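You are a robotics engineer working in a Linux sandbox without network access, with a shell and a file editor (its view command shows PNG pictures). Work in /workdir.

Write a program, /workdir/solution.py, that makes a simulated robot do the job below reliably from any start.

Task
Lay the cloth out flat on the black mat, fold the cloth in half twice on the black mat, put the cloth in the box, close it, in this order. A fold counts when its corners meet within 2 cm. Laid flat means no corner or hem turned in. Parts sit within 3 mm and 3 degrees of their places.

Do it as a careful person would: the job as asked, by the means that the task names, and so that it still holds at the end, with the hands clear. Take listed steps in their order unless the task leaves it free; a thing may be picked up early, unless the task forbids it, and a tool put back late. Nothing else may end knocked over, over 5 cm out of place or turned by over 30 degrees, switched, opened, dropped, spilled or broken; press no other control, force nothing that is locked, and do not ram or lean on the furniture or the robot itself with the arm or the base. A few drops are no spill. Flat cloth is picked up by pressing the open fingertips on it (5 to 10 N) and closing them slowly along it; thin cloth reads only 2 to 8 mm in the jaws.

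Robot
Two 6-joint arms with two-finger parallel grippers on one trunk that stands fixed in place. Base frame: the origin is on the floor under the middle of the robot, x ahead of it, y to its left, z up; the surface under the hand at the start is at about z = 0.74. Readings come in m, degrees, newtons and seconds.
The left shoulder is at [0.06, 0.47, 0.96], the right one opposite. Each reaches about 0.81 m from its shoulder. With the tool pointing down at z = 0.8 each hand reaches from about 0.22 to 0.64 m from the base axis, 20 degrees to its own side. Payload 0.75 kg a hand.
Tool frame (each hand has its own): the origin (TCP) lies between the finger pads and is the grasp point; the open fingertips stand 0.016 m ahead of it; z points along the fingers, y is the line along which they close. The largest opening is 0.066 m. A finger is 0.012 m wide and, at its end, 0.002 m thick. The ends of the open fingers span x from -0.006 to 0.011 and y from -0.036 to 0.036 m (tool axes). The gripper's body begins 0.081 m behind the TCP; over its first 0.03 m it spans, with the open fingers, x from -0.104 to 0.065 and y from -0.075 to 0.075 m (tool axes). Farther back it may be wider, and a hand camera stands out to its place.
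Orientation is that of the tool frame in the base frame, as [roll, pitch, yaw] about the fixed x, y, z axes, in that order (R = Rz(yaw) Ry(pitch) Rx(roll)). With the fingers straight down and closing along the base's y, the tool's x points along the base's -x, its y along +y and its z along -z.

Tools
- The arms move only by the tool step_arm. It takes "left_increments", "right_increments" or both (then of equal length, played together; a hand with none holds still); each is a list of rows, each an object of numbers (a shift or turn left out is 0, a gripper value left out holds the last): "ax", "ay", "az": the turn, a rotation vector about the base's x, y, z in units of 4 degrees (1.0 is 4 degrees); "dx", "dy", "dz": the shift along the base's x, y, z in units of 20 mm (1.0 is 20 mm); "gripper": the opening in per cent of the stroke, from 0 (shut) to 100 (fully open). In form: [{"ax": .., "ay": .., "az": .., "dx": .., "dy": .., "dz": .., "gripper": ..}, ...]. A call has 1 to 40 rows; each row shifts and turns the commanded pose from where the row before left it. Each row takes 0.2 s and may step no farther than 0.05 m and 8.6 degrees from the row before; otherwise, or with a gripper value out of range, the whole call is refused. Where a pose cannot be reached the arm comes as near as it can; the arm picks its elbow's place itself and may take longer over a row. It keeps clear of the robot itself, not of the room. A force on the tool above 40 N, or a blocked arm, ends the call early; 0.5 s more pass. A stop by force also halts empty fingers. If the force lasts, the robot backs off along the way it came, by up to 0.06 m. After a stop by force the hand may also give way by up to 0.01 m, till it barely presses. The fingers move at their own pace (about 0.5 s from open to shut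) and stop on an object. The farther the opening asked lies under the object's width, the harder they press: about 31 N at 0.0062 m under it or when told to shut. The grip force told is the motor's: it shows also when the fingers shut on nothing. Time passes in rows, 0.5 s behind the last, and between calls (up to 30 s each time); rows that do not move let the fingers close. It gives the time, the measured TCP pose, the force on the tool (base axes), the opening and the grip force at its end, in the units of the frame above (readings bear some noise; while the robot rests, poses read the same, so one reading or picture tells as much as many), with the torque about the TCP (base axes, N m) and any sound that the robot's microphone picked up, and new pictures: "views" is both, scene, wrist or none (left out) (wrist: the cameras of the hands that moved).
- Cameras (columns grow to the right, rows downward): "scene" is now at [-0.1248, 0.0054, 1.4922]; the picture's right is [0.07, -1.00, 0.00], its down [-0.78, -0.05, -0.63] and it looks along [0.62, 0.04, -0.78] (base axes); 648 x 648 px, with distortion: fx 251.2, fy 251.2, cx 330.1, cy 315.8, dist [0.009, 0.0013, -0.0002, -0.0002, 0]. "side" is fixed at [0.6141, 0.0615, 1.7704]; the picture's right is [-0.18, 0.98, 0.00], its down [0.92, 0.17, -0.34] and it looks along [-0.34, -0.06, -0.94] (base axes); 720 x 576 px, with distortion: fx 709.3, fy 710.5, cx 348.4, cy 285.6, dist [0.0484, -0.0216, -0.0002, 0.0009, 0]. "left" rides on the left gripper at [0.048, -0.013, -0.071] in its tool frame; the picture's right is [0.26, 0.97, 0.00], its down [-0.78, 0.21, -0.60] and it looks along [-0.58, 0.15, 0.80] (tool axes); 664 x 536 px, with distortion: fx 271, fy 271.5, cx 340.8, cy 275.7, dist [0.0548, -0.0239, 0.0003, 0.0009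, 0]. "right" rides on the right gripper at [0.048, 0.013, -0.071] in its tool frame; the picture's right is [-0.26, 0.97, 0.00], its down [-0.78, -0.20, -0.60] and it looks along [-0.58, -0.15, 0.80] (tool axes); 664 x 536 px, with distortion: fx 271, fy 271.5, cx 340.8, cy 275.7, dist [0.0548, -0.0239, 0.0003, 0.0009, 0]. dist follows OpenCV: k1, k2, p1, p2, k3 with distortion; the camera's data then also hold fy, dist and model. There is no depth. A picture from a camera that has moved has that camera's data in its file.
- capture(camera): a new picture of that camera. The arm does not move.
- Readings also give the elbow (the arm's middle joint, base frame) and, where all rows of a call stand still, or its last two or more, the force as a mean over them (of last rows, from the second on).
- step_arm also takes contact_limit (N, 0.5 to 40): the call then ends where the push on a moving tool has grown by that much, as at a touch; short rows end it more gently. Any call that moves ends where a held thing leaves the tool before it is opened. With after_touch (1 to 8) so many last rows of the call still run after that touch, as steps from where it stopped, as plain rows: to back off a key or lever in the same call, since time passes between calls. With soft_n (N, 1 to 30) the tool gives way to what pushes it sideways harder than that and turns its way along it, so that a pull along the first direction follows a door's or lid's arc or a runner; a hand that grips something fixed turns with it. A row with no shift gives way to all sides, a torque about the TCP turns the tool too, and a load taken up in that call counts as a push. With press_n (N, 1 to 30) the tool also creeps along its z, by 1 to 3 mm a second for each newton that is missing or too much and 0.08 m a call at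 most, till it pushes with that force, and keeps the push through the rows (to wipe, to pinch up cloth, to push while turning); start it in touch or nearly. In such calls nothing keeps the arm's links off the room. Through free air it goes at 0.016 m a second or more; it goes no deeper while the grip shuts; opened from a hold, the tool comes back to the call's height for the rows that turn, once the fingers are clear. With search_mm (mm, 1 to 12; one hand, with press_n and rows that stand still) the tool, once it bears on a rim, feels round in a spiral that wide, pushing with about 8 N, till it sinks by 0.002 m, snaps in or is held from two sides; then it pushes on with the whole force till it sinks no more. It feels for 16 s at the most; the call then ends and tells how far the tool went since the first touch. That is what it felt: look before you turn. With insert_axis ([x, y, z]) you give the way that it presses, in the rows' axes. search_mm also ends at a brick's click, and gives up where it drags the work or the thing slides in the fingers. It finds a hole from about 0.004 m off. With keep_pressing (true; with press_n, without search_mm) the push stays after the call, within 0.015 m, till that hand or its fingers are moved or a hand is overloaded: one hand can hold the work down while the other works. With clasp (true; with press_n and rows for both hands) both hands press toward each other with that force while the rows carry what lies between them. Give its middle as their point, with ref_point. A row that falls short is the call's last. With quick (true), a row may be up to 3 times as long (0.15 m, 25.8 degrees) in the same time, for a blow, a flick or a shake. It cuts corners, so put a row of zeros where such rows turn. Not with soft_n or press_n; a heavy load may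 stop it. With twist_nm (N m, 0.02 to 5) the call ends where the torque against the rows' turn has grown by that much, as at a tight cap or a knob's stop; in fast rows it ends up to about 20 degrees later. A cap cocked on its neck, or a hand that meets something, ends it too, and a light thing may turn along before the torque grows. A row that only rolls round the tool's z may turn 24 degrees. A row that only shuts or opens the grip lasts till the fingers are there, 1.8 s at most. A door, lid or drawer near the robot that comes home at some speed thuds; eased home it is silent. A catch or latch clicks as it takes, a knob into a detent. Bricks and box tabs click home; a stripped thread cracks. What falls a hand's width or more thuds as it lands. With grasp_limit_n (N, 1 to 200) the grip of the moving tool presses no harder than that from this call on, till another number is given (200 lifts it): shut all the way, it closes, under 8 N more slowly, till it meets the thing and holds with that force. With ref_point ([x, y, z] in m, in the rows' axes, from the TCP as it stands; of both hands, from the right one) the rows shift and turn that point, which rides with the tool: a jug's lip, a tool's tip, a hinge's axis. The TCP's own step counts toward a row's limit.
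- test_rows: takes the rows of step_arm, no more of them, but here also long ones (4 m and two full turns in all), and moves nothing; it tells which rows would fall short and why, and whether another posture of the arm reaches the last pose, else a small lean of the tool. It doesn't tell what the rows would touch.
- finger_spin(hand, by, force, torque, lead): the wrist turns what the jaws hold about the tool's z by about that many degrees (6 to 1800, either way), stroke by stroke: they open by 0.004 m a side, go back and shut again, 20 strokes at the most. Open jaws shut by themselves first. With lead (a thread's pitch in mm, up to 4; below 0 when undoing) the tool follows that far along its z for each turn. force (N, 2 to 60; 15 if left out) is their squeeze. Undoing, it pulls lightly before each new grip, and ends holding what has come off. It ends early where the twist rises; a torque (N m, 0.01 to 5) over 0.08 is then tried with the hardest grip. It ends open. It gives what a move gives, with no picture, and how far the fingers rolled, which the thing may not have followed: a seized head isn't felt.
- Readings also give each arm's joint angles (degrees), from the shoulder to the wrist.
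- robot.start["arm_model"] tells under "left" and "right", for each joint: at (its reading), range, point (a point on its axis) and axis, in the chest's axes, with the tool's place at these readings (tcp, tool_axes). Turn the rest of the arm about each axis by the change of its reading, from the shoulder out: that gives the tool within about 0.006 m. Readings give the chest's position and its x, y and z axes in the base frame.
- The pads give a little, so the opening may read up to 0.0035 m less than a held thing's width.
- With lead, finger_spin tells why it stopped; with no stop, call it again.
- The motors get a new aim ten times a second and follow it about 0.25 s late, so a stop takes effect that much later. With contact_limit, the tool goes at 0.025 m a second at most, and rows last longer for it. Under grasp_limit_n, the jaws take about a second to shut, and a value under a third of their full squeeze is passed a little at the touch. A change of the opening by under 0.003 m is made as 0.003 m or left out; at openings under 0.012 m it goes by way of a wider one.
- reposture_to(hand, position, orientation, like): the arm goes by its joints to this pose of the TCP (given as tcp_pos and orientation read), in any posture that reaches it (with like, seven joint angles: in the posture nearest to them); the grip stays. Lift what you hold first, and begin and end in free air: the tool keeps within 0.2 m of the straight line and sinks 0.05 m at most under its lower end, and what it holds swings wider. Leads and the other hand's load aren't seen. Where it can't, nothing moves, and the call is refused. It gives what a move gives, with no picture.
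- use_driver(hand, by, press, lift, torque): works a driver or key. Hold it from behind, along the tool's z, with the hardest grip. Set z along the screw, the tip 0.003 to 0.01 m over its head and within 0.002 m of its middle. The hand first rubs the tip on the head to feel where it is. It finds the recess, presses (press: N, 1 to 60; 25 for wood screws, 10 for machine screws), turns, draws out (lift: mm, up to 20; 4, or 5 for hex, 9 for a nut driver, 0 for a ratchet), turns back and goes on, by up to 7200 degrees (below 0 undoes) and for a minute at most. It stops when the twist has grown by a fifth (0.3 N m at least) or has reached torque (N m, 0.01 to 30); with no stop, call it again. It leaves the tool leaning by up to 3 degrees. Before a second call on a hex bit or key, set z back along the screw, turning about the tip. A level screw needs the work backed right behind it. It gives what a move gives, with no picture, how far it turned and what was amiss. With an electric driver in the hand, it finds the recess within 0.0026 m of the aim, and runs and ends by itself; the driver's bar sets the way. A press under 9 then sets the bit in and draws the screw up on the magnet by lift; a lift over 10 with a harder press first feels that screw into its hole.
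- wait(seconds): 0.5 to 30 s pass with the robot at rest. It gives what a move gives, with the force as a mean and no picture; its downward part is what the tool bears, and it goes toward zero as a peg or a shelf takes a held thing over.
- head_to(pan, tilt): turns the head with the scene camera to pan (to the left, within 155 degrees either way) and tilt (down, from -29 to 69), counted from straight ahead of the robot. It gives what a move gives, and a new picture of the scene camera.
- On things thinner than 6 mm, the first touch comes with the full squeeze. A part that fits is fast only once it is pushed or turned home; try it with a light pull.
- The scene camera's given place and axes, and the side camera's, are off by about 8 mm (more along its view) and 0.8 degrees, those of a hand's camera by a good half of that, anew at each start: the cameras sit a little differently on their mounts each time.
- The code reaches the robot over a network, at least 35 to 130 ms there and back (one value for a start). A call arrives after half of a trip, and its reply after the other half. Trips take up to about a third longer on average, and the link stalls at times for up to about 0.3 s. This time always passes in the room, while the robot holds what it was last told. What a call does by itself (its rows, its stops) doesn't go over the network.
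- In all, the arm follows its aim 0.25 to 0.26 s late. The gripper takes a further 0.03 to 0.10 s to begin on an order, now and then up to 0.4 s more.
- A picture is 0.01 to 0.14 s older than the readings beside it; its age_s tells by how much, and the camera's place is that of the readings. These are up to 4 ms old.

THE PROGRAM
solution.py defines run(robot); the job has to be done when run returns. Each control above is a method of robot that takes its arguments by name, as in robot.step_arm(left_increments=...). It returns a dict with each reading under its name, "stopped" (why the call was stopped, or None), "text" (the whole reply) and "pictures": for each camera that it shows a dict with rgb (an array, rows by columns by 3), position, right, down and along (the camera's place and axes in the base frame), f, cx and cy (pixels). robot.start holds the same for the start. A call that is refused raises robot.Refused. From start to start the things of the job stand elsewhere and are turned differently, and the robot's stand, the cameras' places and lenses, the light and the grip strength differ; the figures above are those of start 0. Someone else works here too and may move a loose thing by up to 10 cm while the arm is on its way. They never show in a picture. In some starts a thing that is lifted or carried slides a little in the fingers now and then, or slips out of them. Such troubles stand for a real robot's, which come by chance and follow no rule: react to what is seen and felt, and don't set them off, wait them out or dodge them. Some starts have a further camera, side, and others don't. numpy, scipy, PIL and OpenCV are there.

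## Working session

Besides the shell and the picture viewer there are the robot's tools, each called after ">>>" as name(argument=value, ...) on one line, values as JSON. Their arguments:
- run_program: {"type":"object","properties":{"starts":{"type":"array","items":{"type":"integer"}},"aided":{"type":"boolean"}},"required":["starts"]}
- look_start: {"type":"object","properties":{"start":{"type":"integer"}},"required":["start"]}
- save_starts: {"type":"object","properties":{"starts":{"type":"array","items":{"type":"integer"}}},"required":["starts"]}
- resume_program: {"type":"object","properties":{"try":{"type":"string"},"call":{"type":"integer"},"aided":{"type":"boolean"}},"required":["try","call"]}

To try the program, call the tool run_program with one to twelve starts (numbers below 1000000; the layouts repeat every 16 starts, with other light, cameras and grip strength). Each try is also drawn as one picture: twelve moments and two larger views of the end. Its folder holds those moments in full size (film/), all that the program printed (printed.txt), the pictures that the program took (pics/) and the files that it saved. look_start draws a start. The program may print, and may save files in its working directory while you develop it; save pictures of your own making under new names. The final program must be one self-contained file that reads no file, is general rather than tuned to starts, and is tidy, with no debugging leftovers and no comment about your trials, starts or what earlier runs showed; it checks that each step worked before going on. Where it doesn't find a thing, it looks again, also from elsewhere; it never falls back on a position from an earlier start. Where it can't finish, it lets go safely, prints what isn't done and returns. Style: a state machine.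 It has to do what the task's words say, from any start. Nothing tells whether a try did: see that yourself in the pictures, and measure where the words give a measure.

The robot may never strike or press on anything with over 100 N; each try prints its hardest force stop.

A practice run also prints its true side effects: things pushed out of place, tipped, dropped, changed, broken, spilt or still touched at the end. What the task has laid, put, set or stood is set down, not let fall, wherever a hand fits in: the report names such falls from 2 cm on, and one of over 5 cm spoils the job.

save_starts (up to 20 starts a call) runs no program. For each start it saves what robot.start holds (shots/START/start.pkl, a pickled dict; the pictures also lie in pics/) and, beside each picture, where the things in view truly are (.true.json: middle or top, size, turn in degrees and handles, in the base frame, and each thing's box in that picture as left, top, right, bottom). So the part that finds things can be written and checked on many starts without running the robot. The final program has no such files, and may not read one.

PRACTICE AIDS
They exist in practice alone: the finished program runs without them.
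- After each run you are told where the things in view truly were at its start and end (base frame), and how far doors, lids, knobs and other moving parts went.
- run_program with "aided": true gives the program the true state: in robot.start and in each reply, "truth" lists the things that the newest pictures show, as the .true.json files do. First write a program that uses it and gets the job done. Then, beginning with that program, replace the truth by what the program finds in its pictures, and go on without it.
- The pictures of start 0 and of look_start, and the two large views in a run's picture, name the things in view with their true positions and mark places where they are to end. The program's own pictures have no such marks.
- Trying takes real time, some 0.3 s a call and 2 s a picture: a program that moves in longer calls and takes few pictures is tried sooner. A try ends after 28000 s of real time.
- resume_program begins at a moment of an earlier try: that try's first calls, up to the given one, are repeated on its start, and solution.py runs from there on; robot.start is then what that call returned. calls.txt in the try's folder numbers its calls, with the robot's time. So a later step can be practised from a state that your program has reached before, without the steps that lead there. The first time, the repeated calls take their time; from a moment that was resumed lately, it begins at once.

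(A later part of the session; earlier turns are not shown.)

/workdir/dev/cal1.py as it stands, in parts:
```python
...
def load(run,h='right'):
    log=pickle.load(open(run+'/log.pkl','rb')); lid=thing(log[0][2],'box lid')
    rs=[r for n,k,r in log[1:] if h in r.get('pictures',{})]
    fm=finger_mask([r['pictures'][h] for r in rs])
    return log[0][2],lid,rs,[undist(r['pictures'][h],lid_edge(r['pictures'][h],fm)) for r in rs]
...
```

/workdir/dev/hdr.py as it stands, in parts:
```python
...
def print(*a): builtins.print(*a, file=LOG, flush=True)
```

View /workdir/view/m.png

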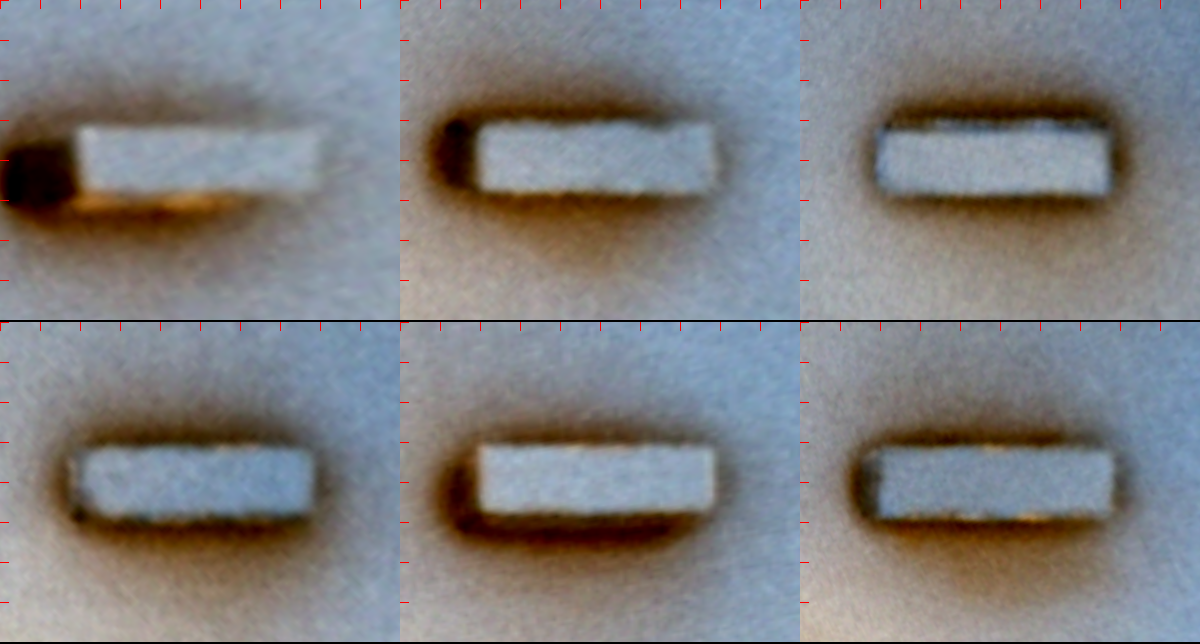

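```bash
cd /workdir && ls && ls dev src runs && cat src/a_head.py src/b_arm.py
```

```text
dev
log.txt
pics
runs
shots
solution.py
src
start0
view
dev:
cal1.py
cal2.py
cal3.py
devhdr.py
e1.py
e2.py
e3.py
e4.py
e5.py
e6.py
e7.py
fr.py
fr2.py
hdr.py
kin.py
lib0.py
mont.py
off.py
t_cal.py
t_model.py

runs:
003_start0
004_start0
005_start0
005_start12
005_start22
005_start8
006_start8
007_start0
007_start17
007_start8
008_start0
008_start13
008_start20
008_start8
009_start13
009_start20
009_start22
009_start8

src:
a_head.py
b_arm.py
c_rigid.py
"""Spread a crumpled cloth, fold it twice, put it in its box and close the box."""
import math

import cv2
import numpy as np
from scipy import ndimage
from scipy.optimize import least_squares
from scipy.spatial import ConvexHull
from scipy.spatial.transform import Rotation

SIDES = ("left", "right")
SIGN = {"left": 1.0, "right": -1.0}
OTHER = {"left": "right", "right": "left"}
NEAREST_HAND = {"box": "left", "lid": "right"}
UP = np.array([0.0, 0.0, 1.0])

TABLE = 0.740                 # height of the mat
TIP = 0.016                   # fingertips ahead of the TCP
STROKE = 0.066                # largest opening of the jaws
BOX_HALF, BOX_HEIGHT = 0.108, 0.060
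LID_PLATE = (0.010, 0.014)    # lower and upper face of the lid's plate over its foot


class Trouble(Exception):
    """A step cannot be carried out."""


# ---------------------------------------------------------------- geometry

def rot_x(deg):
    c, s = math.cos(math.radians(deg)), math.sin(math.radians(deg))
    return np.array([[1, 0, 0], [0, c, -s], [0, s, c]])


def rot_y(deg):
    c, s = math.cos(math.radians(deg)), math.sin(math.radians(deg))
    return np.array([[c, 0, s], [0, 1, 0], [-s, 0, c]])


def rot_z(deg):
    c, s = math.cos(math.radians(deg)), math.sin(math.radians(deg))
    return np.array([[c, -s, 0], [s, c, 0], [0, 0, 1]])


def turn(vector):
    """Matrix of a rotation vector in degrees."""
    return cv2.Rodrigues(np.radians(np.asarray(vector, float)))[0]


def turn_vector(matrix):
    return Rotation.from_matrix(matrix).as_rotvec(degrees=True)


def norm(v):
    return float(np.linalg.norm(v))


def unit(v):
    return np.asarray(v, float) / max(norm(v), 1e-9)


def heading(v):
    return math.degrees(math.atan2(v[1], v[0]))


def direction(deg):
    return np.array([math.cos(math.radians(deg)), math.sin(math.radians(deg))])


def across(v):
    return np.array([-v[1], v[0]])


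def wrap(deg, period=360.0):
    return (deg + period / 2) % period - period / 2


def at_height(xy, z):
    return np.array([xy[0], xy[1], z], float)


def hand_axes(closing, lean=0.0):
    """Fingers down, closing along the heading `closing`, leaned about that line."""
    return rot_z(closing - 90.0) @ rot_y(180.0 - lean)


def square(place, half):
    """The four corners of a square at place = (x, y, yaw)."""
    u = direction(place[2]) * half
    return np.array([place[:2] + a * u + b * across(u) for a, b in ((1, 1), (-1, 1), (-1, -1), (1, -1))])


# ---------------------------------------------------------------- arms

class Arm:
    """Kinematics of one arm, with its calibration and the state of its soft joints.

    Joints (degrees): waist, shoulder, elbow, forearm roll, wrist pitch, wrist roll.
    """
    LOW = np.array([-110.0, -60.0, 6.0, -80.0, 10.0, -165.0])
    HIGH = np.array([110.0, 77.5, 150.0, 80.0, 118.0, 165.0])
    BAND = np.array([0.12, 0.92, 0.42, 0.10, 0.15, 0.12])       # half the dead band of friction
    GIVE = np.array([0.8, 0.25, 0.23, 3.0, 0.9, 3.0])           # degrees per N m

    def __init__(self, side, start):
        model = start["arm_model"][side]
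        points = np.array(model["point"])
        self.side = side
        self.shoulder = points[1] + np.array(start["chest position"])
        self.upper = norm(points[3] - points[1])
        self.fore = norm(points[5] - points[3])
        self.hand = norm(model["tcp"] - points[5])
        self.offsets = np.zeros(6)          # true minus read joint angles
        self.shift = np.zeros(3)            # true minus given place of the arm's foot
        self.slack = np.zeros(6)            # where each joint stands in its dead band, -1 to 1
        self.read(start)
        self.rebase()
        picture = start["pictures"][side]
        p, R = self.forward(self.q)
        self.lens = picture
        self.given_mount = (R.T @ (np.array(picture["position"]) - p), R.T @ camera_axes(picture))
        self.mount = self.given_mount

    def correct(self, errors):
        """Takes joint offsets (degrees), the camera's shift and turn (mm, degrees) and the foot's shift (mm)."""
        position, axes = self.given_mount
        self.offsets = errors[:6]
        self.mount = (position + axes @ errors[6:9] / 1000, axes @ turn(errors[9:12]))
        self.shift = errors[12:15] / 1000

    def frames(self, q):
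        a = rot_z(q[0]) @ rot_y(q[1])
        b = a @ rot_y(q[2])
        c = b @ rot_z(q[3])
        R = c @ rot_y(q[4]) @ rot_z(q[5])
        elbow = self.shoulder + a[:, 2] * self.upper
        wrist = elbow + b[:, 2] * self.fore
        axes = np.array([UP, a[:, 1], a[:, 1], b[:, 2], c[:, 1], R[:, 2]])
        points = np.array([self.shoulder, self.shoulder, elbow, wrist, wrist, wrist])
        return wrist + R[:, 2] * self.hand, R, axes, points

    def forward(self, q):
        return self.frames(q)[:2]

    def inverse(self, p, R):
        w = p - R[:, 2] * self.hand - self.shoulder
        cos = (w @ w - self.upper ** 2 - self.fore ** 2) / (2 * self.upper * self.fore)
        elbow = math.acos(min(1.0, max(-1.0, cos)))
        shoulder = math.atan2(math.hypot(w[0], w[1]), w[2]) - math.atan2(
            self.fore * math.sin(elbow), self.upper + self.fore * math.cos(elbow))
        waist, shoulder, elbow = heading(w), math.degrees(shoulder), math.degrees(elbow)
        W = (rot_z(waist) @ rot_y(shoulder + elbow)).T @ R
        wrist = (math.atan2(W[1, 2], W[0, 2]), math.acos(min(1.0, max(-1.0, W[2, 2]))),
                 math.atan2(W[2, 1], -W[2, 0]))
        return np.r_[waist, shoulder, elbow, np.degrees(wrist)]

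    def joints_for(self, p, R):
        """The joint readings at which the tool truly has this pose."""
        return self.inverse(p - self.shift, R) - self.offsets

    def pose_at(self, q):
        """The true pose of the tool at these joint readings."""
        p, R = self.forward(q + self.offsets)
        return p + self.shift, R

    def margin(self, p, R):
        """Degrees left to the nearest joint limit; below zero where the pose is out of reach."""
        q = self.joints_for(p, R)
        return float(min((q - self.LOW).min(), (self.HIGH - q).min()))

    @staticmethod
    def sag(q):
        a, b, c = np.sin(np.radians([q[1], q[1] + q[2], q[1] + q[2] + q[4]]))
        return np.array([0.0, 0.85 * a + 0.95 * b, 0.28 * b, 0.0, 0.2 * c, 0.0])

    def read(self, reply):
        R = Rotation.from_euler("xyz", reply[self.side + "_orientation"], degrees=True).as_matrix()
        self.q = self.inverse(np.array(reply[self.side + "_tcp_pos"]), R)
        self.p, self.R = self.pose_at(self.q)
        self.opening = reply[self.side + "_opening"]
        self.force = np.array(reply.get(self.side + "_mean force", reply[self.side + "_wrist_force"]))

    def rebase(self):
        """In free air, the motors' aim follows from where the arm has come to rest."""
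        self.goal = self.q.copy()
        self.aim = self.q - self.sag(self.q) + self.BAND * self.slack

    def rows(self, path):
        """Rows for step_arm along (joints, opening, push) steps, made good for sag and friction."""
        rows = []
        p0, R0 = self.forward(self.aim)
        for q, opening, push in path:
            bend = np.zeros(6)
            if push:
                p, _, axes, points = self.frames(q)
                bend = self.GIVE * np.einsum("ij,ij->i", np.cross(points - p, UP * push), axes)
            moving = np.abs(q - self.goal) > 0.04
            self.slack = np.where(moving, np.sign(q - self.goal), self.slack)
            self.goal = np.where(moving, q, self.goal)
            self.aim = q - self.sag(q) + self.BAND * self.slack + bend
            p1, R1 = self.forward(self.aim)
            shift, twist = (p1 - p0) / 0.02, turn_vector(R1 @ R0.T) / 4.0
            shift *= min(1.0, 2.45 / max(norm(shift), 1e-9))
            twist *= min(1.0, 2.1 / max(norm(twist), 1e-9))
            p0, R0 = p0 + shift * 0.02, turn(twist * 4.0) @ R0
            row = dict(zip(("dx", "dy", "dz", "ax", "ay", "az"), map(float, np.r_[shift, twist])))
            if opening is not None:
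                row["gripper"] = float(np.clip(100.0 * opening / STROKE, 0.0, 100.0))
            rows.append(row)
        self.aim = self.inverse(p0, R0)
        return rows

    def camera_pose(self, q):
        p, R = self.pose_at(q)
        return p + R @ self.mount[0], R @ self.mount[1]


# ---------------------------------------------------------------- cameras

def camera_axes(picture):
    u, _, v = np.linalg.svd(np.array([picture["right"], picture["down"], picture["along"]], float).T)
    return u @ v


class View:
    """A picture with the pose of its camera."""

    def __init__(self, name, picture, q=None, opening=None):
        self.name, self.q, self.opening = name, q, opening
        self.rgb = np.asarray(picture["rgb"])
        self.given_pose = np.array(picture["position"], float), camera_axes(picture)
        self.C, self.R = self.given_pose
        self.f = picture["f"]
        self.K = np.array([[self.f, 0, picture["cx"]], [0, picture.get("fy", self.f), picture["cy"]], [0, 0, 1.0]])
        self.dist = np.array(picture.get("dist", np.zeros(5)), float)
        self.free = np.ones(self.rgb.shape[:2], bool)       # pixels that no finger covers

    def project(self, points):
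        c = (np.asarray(points, float).reshape(-1, 3) - self.C) @ self.R
        x = c[:, :2] / np.maximum(c[:, 2:], 1e-3)
        r2 = np.minimum((x * x).sum(1, keepdims=True), 2.6)
        k1, k2, p1, p2, k3 = self.dist
        xy = x[:, :1] * x[:, 1:]
        tangential = np.hstack([2 * p1 * xy + p2 * (r2 + 2 * x[:, :1] ** 2), 2 * p2 * xy + p1 * (r2 + 2 * x[:, 1:] ** 2)])
        x = x * (1 + r2 * (k1 + r2 * (k2 + r2 * k3))) + np.where(r2 < 2.6, tangential, 0.0)
        return x * [self.K[0, 0], self.K[1, 1]] + self.K[:2, 2]

    def normalised(self, pixels):
        return cv2.undistortPoints(np.asarray(pixels, float).reshape(-1, 1, 2), self.K, self.dist).reshape(-1, 2)

    def rays(self, pixels):
        x = self.normalised(pixels)
        return np.c_[x, np.ones(len(x))] @ self.R.T

    def on_plane(self, pixels, z):
        d = self.rays(pixels)
        return self.C + d * (z - self.C[2]) / np.minimum(d[:, 2:], -1e-3)

    def region(self, points):
        """Mask of the convex hull of these points in space."""
        mask = np.zeros(self.rgb.shape[:2], np.uint8)
        hull = cv2.convexHull(np.clip(self.project(points), -4000, 4000).astype(np.int32))
        return cv2.fillConvexPoly(mask, hull, 1) > 0


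def finger_points(opening, side):
    """Points in the tool frame whose hull holds one finger (side is 1 or -1)."""
    levels = ((0.017, -0.005, 0.008, 0.004), (-0.032, -0.015, 0.018, 0.037), (-0.06, -0.025, 0.014, 0.038))
    return np.array([[x, side * (opening / 2 + y), z] for z, x0, x1, wide in levels
                     for x in (x0, x1) for y in (-0.003, wide)])


# ---------------------------------------------------------------- the robot

class Rig:
    """Moves the arms in true base coordinates and takes calibrated pictures."""

    def __init__(self, robot):
        self.robot = robot
        self.arms = {side: Arm(side, robot.start) for side in SIDES}
        self.scene_error = np.zeros(6)
        self.reply = robot.start
        self.stopped = None

    def take(self, reply):
        self.reply = reply
        for arm in self.arms.values():
            arm.read(reply)

    def play(self, paths, contact=False, **options):
        """Runs equally long paths of (joints, opening, push); False if the robot stopped early."""
        length = len(next(iter(paths.values())))
        for first in range(0, length, 40):
            rows = {side + "_increments": self.arms[side].rows(path[first:first + 40]) for side, path in paths.items()}
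            self.take(self.robot.step_arm(**rows, **options))
            self.stopped = self.reply["stopped"]
            if self.stopped:
                break
        if self.stopped or not contact:
            for side in paths:
                self.arms[side].rebase()
        return not self.stopped

    def follow(self, routes, opening=None, step=0.025, twist=6.0, rest=1, **options):
        """Straight lines through the poses (p, R) of each hand's route, the hands in step."""
        starts = {side: self.arms[side].pose_at(self.arms[side].goal) for side in routes}
        paths = {side: [] for side in routes}
        for leg in range(len(next(iter(routes.values())))):
            moves = {side: (route[leg][0] - starts[side][0], turn_vector(route[leg][1] @ starts[side][1].T))
                     for side, route in routes.items()}
            count = max(1, math.ceil(max(max(norm(d) / step, norm(w) / twist) for d, w in moves.values())))
            for side, (d, w) in moves.items():
                p, R = starts[side]
                paths[side] += [(self.arms[side].joints_for(p + d * t, turn(w * t) @ R), opening, 0.0)
                                for t in np.arange(1, count + 1) / count]
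                starts[side] = routes[side][leg]
        return self.play({side: path + path[-1:] * rest for side, path in paths.items()}, **options)

    def go(self, poses, **options):
        return self.follow({side: [pose] for side, pose in poses.items()}, **options)

    def settle(self, poses, within=0.0012, tries=3, **options):
        """Goes to these poses and corrects what is left."""
        for _ in range(tries):
            if not self.go(poses, **options):
                return False
            if all(norm(self.arms[side].p - p) < within for side, (p, _) in poses.items()):
                break
        return True

    def swing(self, poses, opening=None, rest=1):
        """Moves through free air by the joints."""
        goals = {side: self.arms[side].joints_for(*pose) for side, pose in poses.items()}
        count = 1
        for side, q in goals.items():
            arm = self.arms[side]
            way = [arm.forward(arm.goal + (q - arm.goal) * t) for t in np.linspace(0, 1, 9)]
            for (p0, R0), (p1, R1) in zip(way, way[1:]):
                count = max(count, math.ceil(8 * max(norm(p1 - p0) / 0.04, norm(turn_vector(R1 @ R0.T)) / 7.8)))
        steps = np.r_[np.arange(1, count + 1) / count, np.ones(rest)]
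        return self.play({side: [(self.arms[side].goal + (q - self.arms[side].goal) * t, opening, 0.0) for t in steps]
                          for side, q in goals.items()})

    def parked(self, side):
        arm = self.arms[side]
        return arm.shoulder + [0.25, -0.05 * SIGN[side], 0.06], hand_axes(90.0 - 11.0 * SIGN[side])

    def park(self, sides=SIDES, opening=None):
        self.swing({side: self.parked(side) for side in sides}, opening)

    def look(self, name):
        picture = self.robot.capture(camera=name)["pictures"][name]
        arm = self.arms.get(name)
        return self.place_view(View(name, picture, arm.q.copy(), arm.opening) if arm else View(name, picture))

    def pose_of(self, view):
        if view.name in self.arms:
            return self.arms[view.name].camera_pose(view.q)
        return view.given_pose[0] + self.scene_error[:3] / 1000, turn(self.scene_error[3:]) @ view.given_pose[1]

    def place_view(self, view):
        """Gives the view its calibrated pose and masks the fingers in it."""
        view.C, view.R = self.pose_of(view)
        if view.name in self.arms:
            arm = self.arms[view.name]
            p, R = arm.pose_at(view.q)
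            covered = np.zeros_like(view.free)
            for finger in (1, -1):
                covered |= view.region(p + finger_points(view.opening, finger) @ R.T)
            view.free = ~ndimage.binary_dilation(np.maximum.accumulate(covered, axis=0), iterations=5)
        return view

    def viewpoint(self, side, target, distance, lean, roll, row=115):
        """Tool pose from which the hand's camera sees the target above the fingers."""
        arm = self.arms[side]
        ray = arm.mount[1] @ unit([0.0, (row - arm.lens["cy"]) / arm.lens["f"], 1.0])
        p = np.asarray(target, float)
        for _ in range(4):
            R = rot_z(heading(p - arm.shoulder)) @ rot_y(180.0 - lean) @ rot_z(roll)
            p = target - R @ (ray * distance + arm.mount[0])
        return p, R
```

```bash
cd /workdir && cat src/c_rigid.py dev/devhdr.py dev/off.py dev/e6.py dev/mont.py
```

```text
# ---------------------------------------------------------------- box and lid in pictures

def mat_colour(view):
    """Median colour of the dark, grey pixels on the table."""
    xs, ys = np.meshgrid(np.linspace(0.26, 0.8, 50), np.linspace(-0.55, 0.55, 90))
    values, seen = sample(view, view.rgb, np.c_[xs.ravel(), ys.ravel(), np.full(xs.size, TABLE)])
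    values = values[seen & (values.max(1) - values.min(1) < 0.3 * values.max(1))]
    if len(values) < 20:
        return np.full(3, 70.0)
    return np.median(values[values.sum(1) <= np.percentile(values.sum(1), 45)], axis=0)


def balanced(view):
    """The picture in units of the mat's colour."""
    if not hasattr(view, "relative"):
        view.relative = (view.rgb / np.maximum(mat_colour(view), 8.0)).astype(np.float32)
    return view.relative


def sample(view, image, points):
    """Values of the image at these points in space, and which of them are in plain view."""
    pixels = view.project(points)
    height, width = view.free.shape
    seen = ((np.asarray(points).reshape(-1, 3) - view.C) @ view.R[:, 2] > 0.02)
    seen &= (pixels > 1).all(1) & (pixels < [width - 2, height - 2]).all(1)
    pixels = np.where(seen[:, None], pixels, 0.0)
    seen &= view.free[pixels[:, 1].astype(int), pixels[:, 0].astype(int)]
    planes = [image] if image.ndim == 2 else [image[..., k] for k in range(image.shape[2])]
    values = [ndimage.map_coordinates(plane, pixels.T[::-1], order=1, output=float) for plane in planes]
    return (values[0] if image.ndim == 2 else np.stack(values, 1)), seen


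def score_image(view, kind):
    """Near 1 on the lid or the box, near 0 on the mat."""
    im = balanced(view)
    if kind == "lid":
        return np.clip((im[..., 2] - np.maximum(im[..., 0], 0.8 * im[..., 1]) - 0.15) / 1.0, 0, 1.6)
    return np.clip(im.min(2) - 0.8 * (im.max(2) - im.min(2)) - 0.6, 0, 2.0)


def block(kind, place, foot=TABLE):
    """Corners of the lid's plate or of the box."""
    heights = LID_PLATE if kind == "lid" else (0.0, BOX_HEIGHT)
    return np.array([at_height(c, foot + z) for z in heights for c in square(np.asarray(place), BOX_HALF)])


def trace(view, score, vertices, reach, pose=None):
    """Edge points near the outline of a block: (normalised point, first vertex, second vertex)."""
    C, R = view.C, view.R
    if pose is not None:
        view.C, view.R = pose
    ring = ConvexHull(view.project(vertices)).vertices
    middle = view.project(vertices.mean(0))[0]
    found = [np.zeros((0, 4))]
    offsets = np.arange(-reach, reach + 0.01, 0.5)
    smooth = cv2.GaussianBlur(np.minimum(score, 1.0) if reach > 5 else score, (0, 0), 0.6 + reach / 30)
    for a, b in zip(ring, np.roll(ring, -1)):
        upright = norm(vertices[a] - vertices[b]) < 0.1
        in_shadow = max(a, b) < 4 and norm(vertices[4] - vertices[0]) > 0.02
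        if upright or in_shadow:
            continue
        along = np.linspace(0.06, 0.94, 24)[:, None]
        points = vertices[a] + (vertices[b] - vertices[a]) * along
        _, seen = sample(view, smooth, points)
        pixels = view.project(points)
        normals = np.array([unit(across(t)) for t in np.gradient(pixels, axis=0)])
        normals *= np.sign(((pixels - middle) * normals).sum(1))[:, None]
        line = pixels[:, None] + normals[:, None] * offsets[None, :, None]
        at = [line[..., 1], line[..., 0]]
        drop = -np.gradient(ndimage.map_coordinates(smooth, at, order=1, mode="nearest"), axis=1)
        drop *= ndimage.map_coordinates(view.free.astype(np.uint8), at, order=0)
        for i in np.flatnonzero(seen):
            k = int(drop[i].argmax())
            near = slice(max(0, k - 4), k + 5)
            if drop[i, near].sum() > 0.2 and 0 < k < len(offsets) - 1:
                weights = np.maximum(drop[i, near] - 0.3 * drop[i, k], 0)
                edge = pixels[i] + normals[i] * (weights @ offsets[near] / weights.sum())
                found.append(np.r_[view.normalised(edge)[0], a, b][None])
    view.C, view.R = C, R
    return np.vstack(found)


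def misfit(pose, vertices, edge, f):
    """Distances in pixels from traced edge points to the block's edges."""
    c = (vertices - pose[0]) @ pose[1]
    lines = np.cross(c[edge[:, 2].astype(int)], c[edge[:, 3].astype(int)])
    return f * ((lines[:, :2] * edge[:, :2]).sum(1) + lines[:, 2]) / np.hypot(lines[:, 0], lines[:, 1])


def lock_on(view, kind, place):
    """Traces a block's outline although the camera's pose is only roughly known."""
    score, vertices = score_image(view, kind), block(kind, place)
    reaches = (48, 24, 10, 4) if view.q is not None else (4,)
    shift = np.zeros(6)

    def pose(x):
        return view.C + x[:3] / 1000, turn(x[3:]) @ view.R

    for reach in reaches:
        edge = trace(view, score, vertices, reach, pose(shift))
        if len(edge) < 16:
            return edge[:0]
        spread = max(0.5, reach / 8)
        shift = least_squares(lambda x: np.r_[misfit(pose(x), vertices, edge, view.f) / spread, x[:3] / 30, x[3:] / 6],
                              shift, loss="cauchy").x
    return edge[np.abs(misfit(pose(shift), vertices, edge, view.f)) < 1.2]


def fit_place(views, kind, place, reaches, foot=TABLE):
    """The place (x, y, yaw) of the lid or box that fits calibrated views, and how much of its outline agrees."""
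    place = np.array(place, float)
    scores = [score_image(view, kind) for view in views]
    scale = np.array([0.001, 0.001, 0.5])

    def errors(x):
        vertices = block(kind, place + x * scale, foot)
        return np.concatenate([misfit((v.C, v.R), vertices, e, v.f) for v, e in zip(views, edges)])

    for reach in reaches:
        edges = [trace(v, s, block(kind, place, foot), reach) for v, s in zip(views, scores)]
        if sum(map(len, edges)) < 16:
            return place, 0
        step = least_squares(lambda x: np.r_[errors(x) / max(0.5, reach / 6), x / 50], np.zeros(3), loss="cauchy").x
        good = int((np.abs(errors(step)) < 1.5).sum())
        place = place + step * scale
    return place, good


def search_block(view, kind):
    """Rough place of the lid or the box anywhere on the table, or None."""
    cell = 0.006
    xs, ys = np.meshgrid(np.arange(0.06, 0.96, cell), np.arange(-0.78, 0.78, cell), indexing="ij")
    height = TABLE + (LID_PLATE[1] if kind == "lid" else BOX_HEIGHT / 2)
    values, seen = sample(view, np.minimum(score_image(view, kind), 1.0), np.c_[xs.ravel(), ys.ravel(), np.full(xs.size, height)])
    top = (values * seen).reshape(xs.shape).astype(np.float32)
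    grid = np.stack(np.meshgrid(*[np.arange(-36, 37) * cell] * 2, indexing="ij"), -1)
    allowed = (xs > 0.24) & (xs < 0.78) & (np.abs(ys) < 0.58)
    best = (0.0, None)
    for yaw in np.arange(0, 90, 5.0):
        u, v = grid @ direction(yaw), grid @ across(direction(yaw))
        means = [cv2.filter2D(top, -1, (k / k.sum()).astype(np.float32)) for k in
                 [(np.abs(u) < 0.104) & (np.abs(v) < 0.104)] +
                 [(np.abs(a - 0.135) < 0.02) & (np.abs(b) < 0.108) for a, b in ((u, v), (-u, v), (v, u), (-v, u))]]
        around = np.sort(means[1:], axis=0)
        contrast = (means[0] - 0.2 * around[3] - 0.5 * around[2] - 0.15 * (around[1] + around[0])) * allowed
        k = np.unravel_index(contrast.argmax(), contrast.shape)
        if contrast[k] > best[0]:
            best = (contrast[k], np.array([xs[k], ys[k], yaw]))
    return best[1] if best[0] > 0.3 else None


def calibrate(rig, sightings, places):
    """Fits the arms' and cameras' errors, and the places of box and lid, to their outlines.

    sightings are (kind, view); returns the places and, for each sighting, whether it agrees.
    """
    joint, mount, base = [1.2, 0.7, 0.7, 2.0, 2.0, 2.0], [4, 4, 7, 0.5, 0.5, 0.5], [7, 5, 3]
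    spread = np.r_[joint, mount, base, joint, mount, base, [8, 8, 12, 0.9, 0.9, 0.9], [60, 60, 15] * 2]

    def apply(x):
        x = x * spread
        rig.arms["left"].correct(x[:15])
        rig.arms["right"].correct(x[15:30])
        rig.scene_error = x[30:36]
        return {kind: places[kind] + y * [0.001, 0.001, 1] for kind, y in (("lid", x[36:39]), ("box", x[39:]))}

    def errors(x):
        blocks = {kind: block(kind, place) for kind, place in apply(x).items()}
        return [misfit(rig.pose_of(view), blocks[kind], edge, view.f) for (kind, view), edge in zip(sightings, edges)]

    def solve(x, scale):
        return least_squares(lambda x: np.concatenate(errors(x) + [x * 0.7]), x, loss="cauchy", f_scale=scale, max_nfev=15).x

    x = np.zeros(len(spread))
    apply(x)
    edges = [lock_on(rig.place_view(view), kind, places[kind])[::2]
             if view.name in ("scene", NEAREST_HAND[kind]) else np.zeros((0, 4)) for kind, view in sightings]
    for scale in (15.0, 4.0, 1.5):
        x = solve(x, scale)
    for reach, scale in ((16, 2.0), (7, 1.0), (4, 0.8)):
        found = apply(x)
        edges = [trace(rig.place_view(view), score_image(view, kind), block(kind, found[kind]), min(reach, 16 if view.q is not None else 4))
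                 for kind, view in sightings]
        x = solve(x, scale)
    agrees = [int((np.abs(e) < 1.0).sum()) >= max(14, 0.6 * len(e)) for e in errors(x)]
    rig.dbg = edges, errors(x)
    found = apply(x)
    rig.take(rig.reply)
    return found, agrees


import pickle, builtins, time as _time
np.set_printoptions(precision=4, suppress=True, linewidth=170)
LOG = open("log.txt", "w")
def log(*a): builtins.print(*a, file=LOG, flush=True)
def thing(r, n):
    t = [t for t in r.get('truth', []) if t['name'] == n]
    return t[0] if t else None
import sys,glob,os,pickle,io
src=''.join(open(f).read() for f in sorted(glob.glob('/workdir/src/[a-y]_*.py')))
exec(src)
np.set_printoptions(precision=4, suppress=True, linewidth=170)
sys.path.insert(0,'/workdir/dev')
from mont import mont
def mkview(d):
    v=View.__new__(View); v.__dict__.update(d); return v
class FakeRobot:
    def __init__(s,start): s.start=start
def thing(r, n):
    t = [t for t in r.get('truth', []) if t['name'] == n]
    return t[0] if t else None
def run(robot):
    rig = Rig(robot); rig.park(opening=0.0)
    rig.take(robot.head_to(pan=0, tilt=45))
    views = [('both', rig.look('scene'))]
    c = {n: at_height(thing(robot.start, t)['centre'], 0.76) for n, t in (('lid', 'box lid'), ('box', 'cloth box'))}
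    near = {'left': 'box', 'right': 'lid'}
    for d, lean, roll in ((0.42, 35, 0), (0.34, 20, 65), (0.30, -8, 40), (0.36, 5, -20), (0.33, 20, -70), (0.27, 10, 0)):
        poses = {}
        for s in SIDES:
            for l in range(lean, 60, 4):
                poses[s] = rig.viewpoint(s, c[near[s]], d, l, roll * SIGN[s])
                if rig.arms[s].margin(*poses[s]) > 2: break
        rig.swing(poses, rest=2)
        for s in SIDES:
            log(s, l, poses[s][0], rig.arms[s].q.round(0), (rig.arms[s].p - poses[s][0]) * 1000, turn_vector(rig.arms[s].R @ poses[s][1].T), rig.stopped)
            views.append((near[s], rig.look(s)))
    for s in SIDES:
        rig.park()
        for d, roll in ((0.36, 0), (0.32, 50), (0.32, -50)):
            for l in range(0, 70, 3):
                pose = rig.viewpoint(s, c[near[OTHER[s]]], d, l, roll)
                if rig.arms[s].margin(*pose) > 2: break
            else: continue
            rig.swing({s: pose}, rest=2)
            log(s, l, pose[0], rig.arms[s].q.round(0), (rig.arms[s].p - pose[0]) * 1000, rig.stopped)
            views.append((near[OTHER[s]], rig.look(s)))
    rig.park()
    touches = []
    for s in SIDES:
        a = rig.arms[s]
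        for xy in ([0.27, 0.1 * SIGN[s]],):
            R = hand_axes(90)
            rig.swing({s: (at_height(xy, 0.9), R)}, opening=0.04); rig.settle({s: (at_height(xy, 0.78), R)})
            log('settled', (a.p - at_height(xy, 0.78)) * 1000)
            rig.go({s: (at_height(xy, 0.754), R)}, step=0.006, contact=True); log('down', a.p, a.force)
            for f in (0, 3, 6, 9, 12):
                rig.play({s: [(a.goal, None, f)] * 4}, contact=True); log('push', f, a.p, turn_vector(a.R @ R.T), a.force)
                if f == 6: touches.append((s, a.q.copy()))
            rig.go({s: (at_height(xy, 0.9), R)}); log('up', a.p)
        rig.park([s])
    pickle.dump(dict(views=[(k, v.__dict__) for k, v in views], start=robot.start, touches=touches), open('views.pkl', 'wb'))
import sys,cv2,numpy as np,glob,os
def mont(files,out,cols=3,w=500,crop=None):
    ims=[]
    for f in files:
        im=cv2.imread(f) if isinstance(f,str) else f
        if crop and isinstance(f,str) and 'scene' in f: im=im[120:450,130:530]
        h=int(w*0.807); s=min(w/im.shape[1],h/im.shape[0]); im=cv2.resize(im,None,fx=s,fy=s,interpolation=cv2.INTER_AREA if s<1 else cv2.INTER_CUBIC)
        c=np.zeros((h,w,3),np.uint8); c[:im.shape[0],:im.shape[1]]=im[:h,:w]
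        if isinstance(f,str): cv2.putText(c,os.path.basename(f)[:-4],(4,16),0,0.55,(0,0,255),2)
        ims.append(c)
    while len(ims)%cols: ims.append(np.zeros_like(ims[0]))
    cv2.imwrite(out,np.vstack([np.hstack(ims[i:i+cols]) for i in range(0,len(ims),cols)]))
if __name__=='__main__':
    cols=int(sys.argv[1]); w=int(sys.argv[2])
    mont(sys.argv[3:],'/workdir/view/m.png',cols,w,True)
```

```bash
cd /workdir && cat dev/e5.py | head -60; ls runs/006_start8 runs/006_start8/film runs/006_start8/pics | head -80; python3 -c "
import json,glob
print(json.dumps(json.load(open(glob.glob('shots/0/pics/*scene.true.json')[0])),indent=None)[:3000])"; ls shots/0 shots/0/pics
```

```text
def run(robot):
    b = Bot(robot); rng = np.random.default_rng(2); out = []
    b.move({'right': ([0.35,-0.35,0.98], DOWN), 'left': ([0.35,0.35,0.98], DOWN)})
    for i in range(70):
        Q = {}
        for h in SH:
            s = 1 if h == 'left' else -1; q0 = IK(h, *b.cmd[h])
            while 1:
                if i % 2 == 0:
                    p = np.array([rng.uniform(0.28, 0.6), s * rng.uniform(0.17, 0.4), rng.uniform(0.88, 1.05)])
                    q = IK(h, p, tool(h, p, rng.uniform(-40, 40) - s * 30, rng.uniform(0, 30)) @ rx(rng.uniform(-10, 10)))
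                else: q = q0 + rng.normal(0, 1.5, 6)
                p, R = FK(h, q)
                if q[1] < 75 and q[2] > 10 and 25 < q[4] < 110 and p[2] > 0.86 and s * p[1] > 0.15: break
            Q[h] = (q0, q)
        n = int(max(np.abs(q - q0).max() for q0, q in Q.values()) / 3.0) + 1
        k = {}
        for h, (q0, q) in Q.items():
            k[h + '_increments'] = rows_for(*b.cmd[h], [FK(h, q0 + (q - q0) * (j + 1) / n) for j in range(n)]) + [{'dx': 0.0}]; b.cmd[h] = FK(h, q)
        r = b.call('step_arm', **k)
        out.append({h: (Q[h][0], Q[h][1], IK(h, *b.pose(h)), jq(h, r)) for h in SH})
        if r['stopped']: print(i, r['stopped'])
    pickle.dump(out, open('fr.pkl', 'wb'))
runs/006_start8:
calls.txt
film
film.png
log.txt
pics
printed.txt
solution.py

runs/006_start8/film:
00_0s.png
01_6s.png
02_11s.png
03_17s.png
04_22s.png
05_28s.png
06_33s.png
07_38s.png
08_44s.png
09_49s.png
10_55s.png
11_57s.png

runs/006_start8/pics:
000_left.json
000_left.png
000_right.json
000_right.png
000_scene.json
000_scene.png
000_side.json
000_side.png
{"time_s": 0.0, "things": [{"name": "cloth", "centre": [0.454, 0.008, 0.764], "corners": [[0.519, -0.08, 0.764], [0.493, 0.087, 0.741], [0.369, 0.089, 0.752], [0.468, -0.101, 0.752]], "top_z": 0.809, "own_corners": [[0.368, 0.081, 0.741], [0.45, -0.004, 0.741], [0.454, -0.095, 0.751], [0.493, 0.087, 0.741]], "lies_open": 0.21, "box": [315, 298, 370, 339]}, {"name": "box", "top": [0.416, 0.294, 0.744], "size": [0.206, 0.206], "yaw": -4.0}, {"name": "cloth box", "centre": [0.416, 0.294, 0.77], "size": [0.216, 0.216, 0.06], "yaw": -4.0, "tilt": 0, "foot_top_z": [0.74, 0.8], "box": [215, 291, 296, 354]}, {"name": "box lid", "centre": [0.383, -0.254, 0.759], "size": [0.216, 0.216, 0.039], "yaw": 94.0, "tilt": 0, "foot_top_z":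 [0.74, 0.779], "box": [378, 313, 455, 366]}]}
shots/0:
pics
start.pkl

shots/0/pics:
000_left.json
000_left.png
000_left.true.json
000_right.json
000_right.png
000_right.true.json
000_scene.json
000_scene.png
000_scene.true.json
000_side.json
000_side.png
000_side.true.json
```

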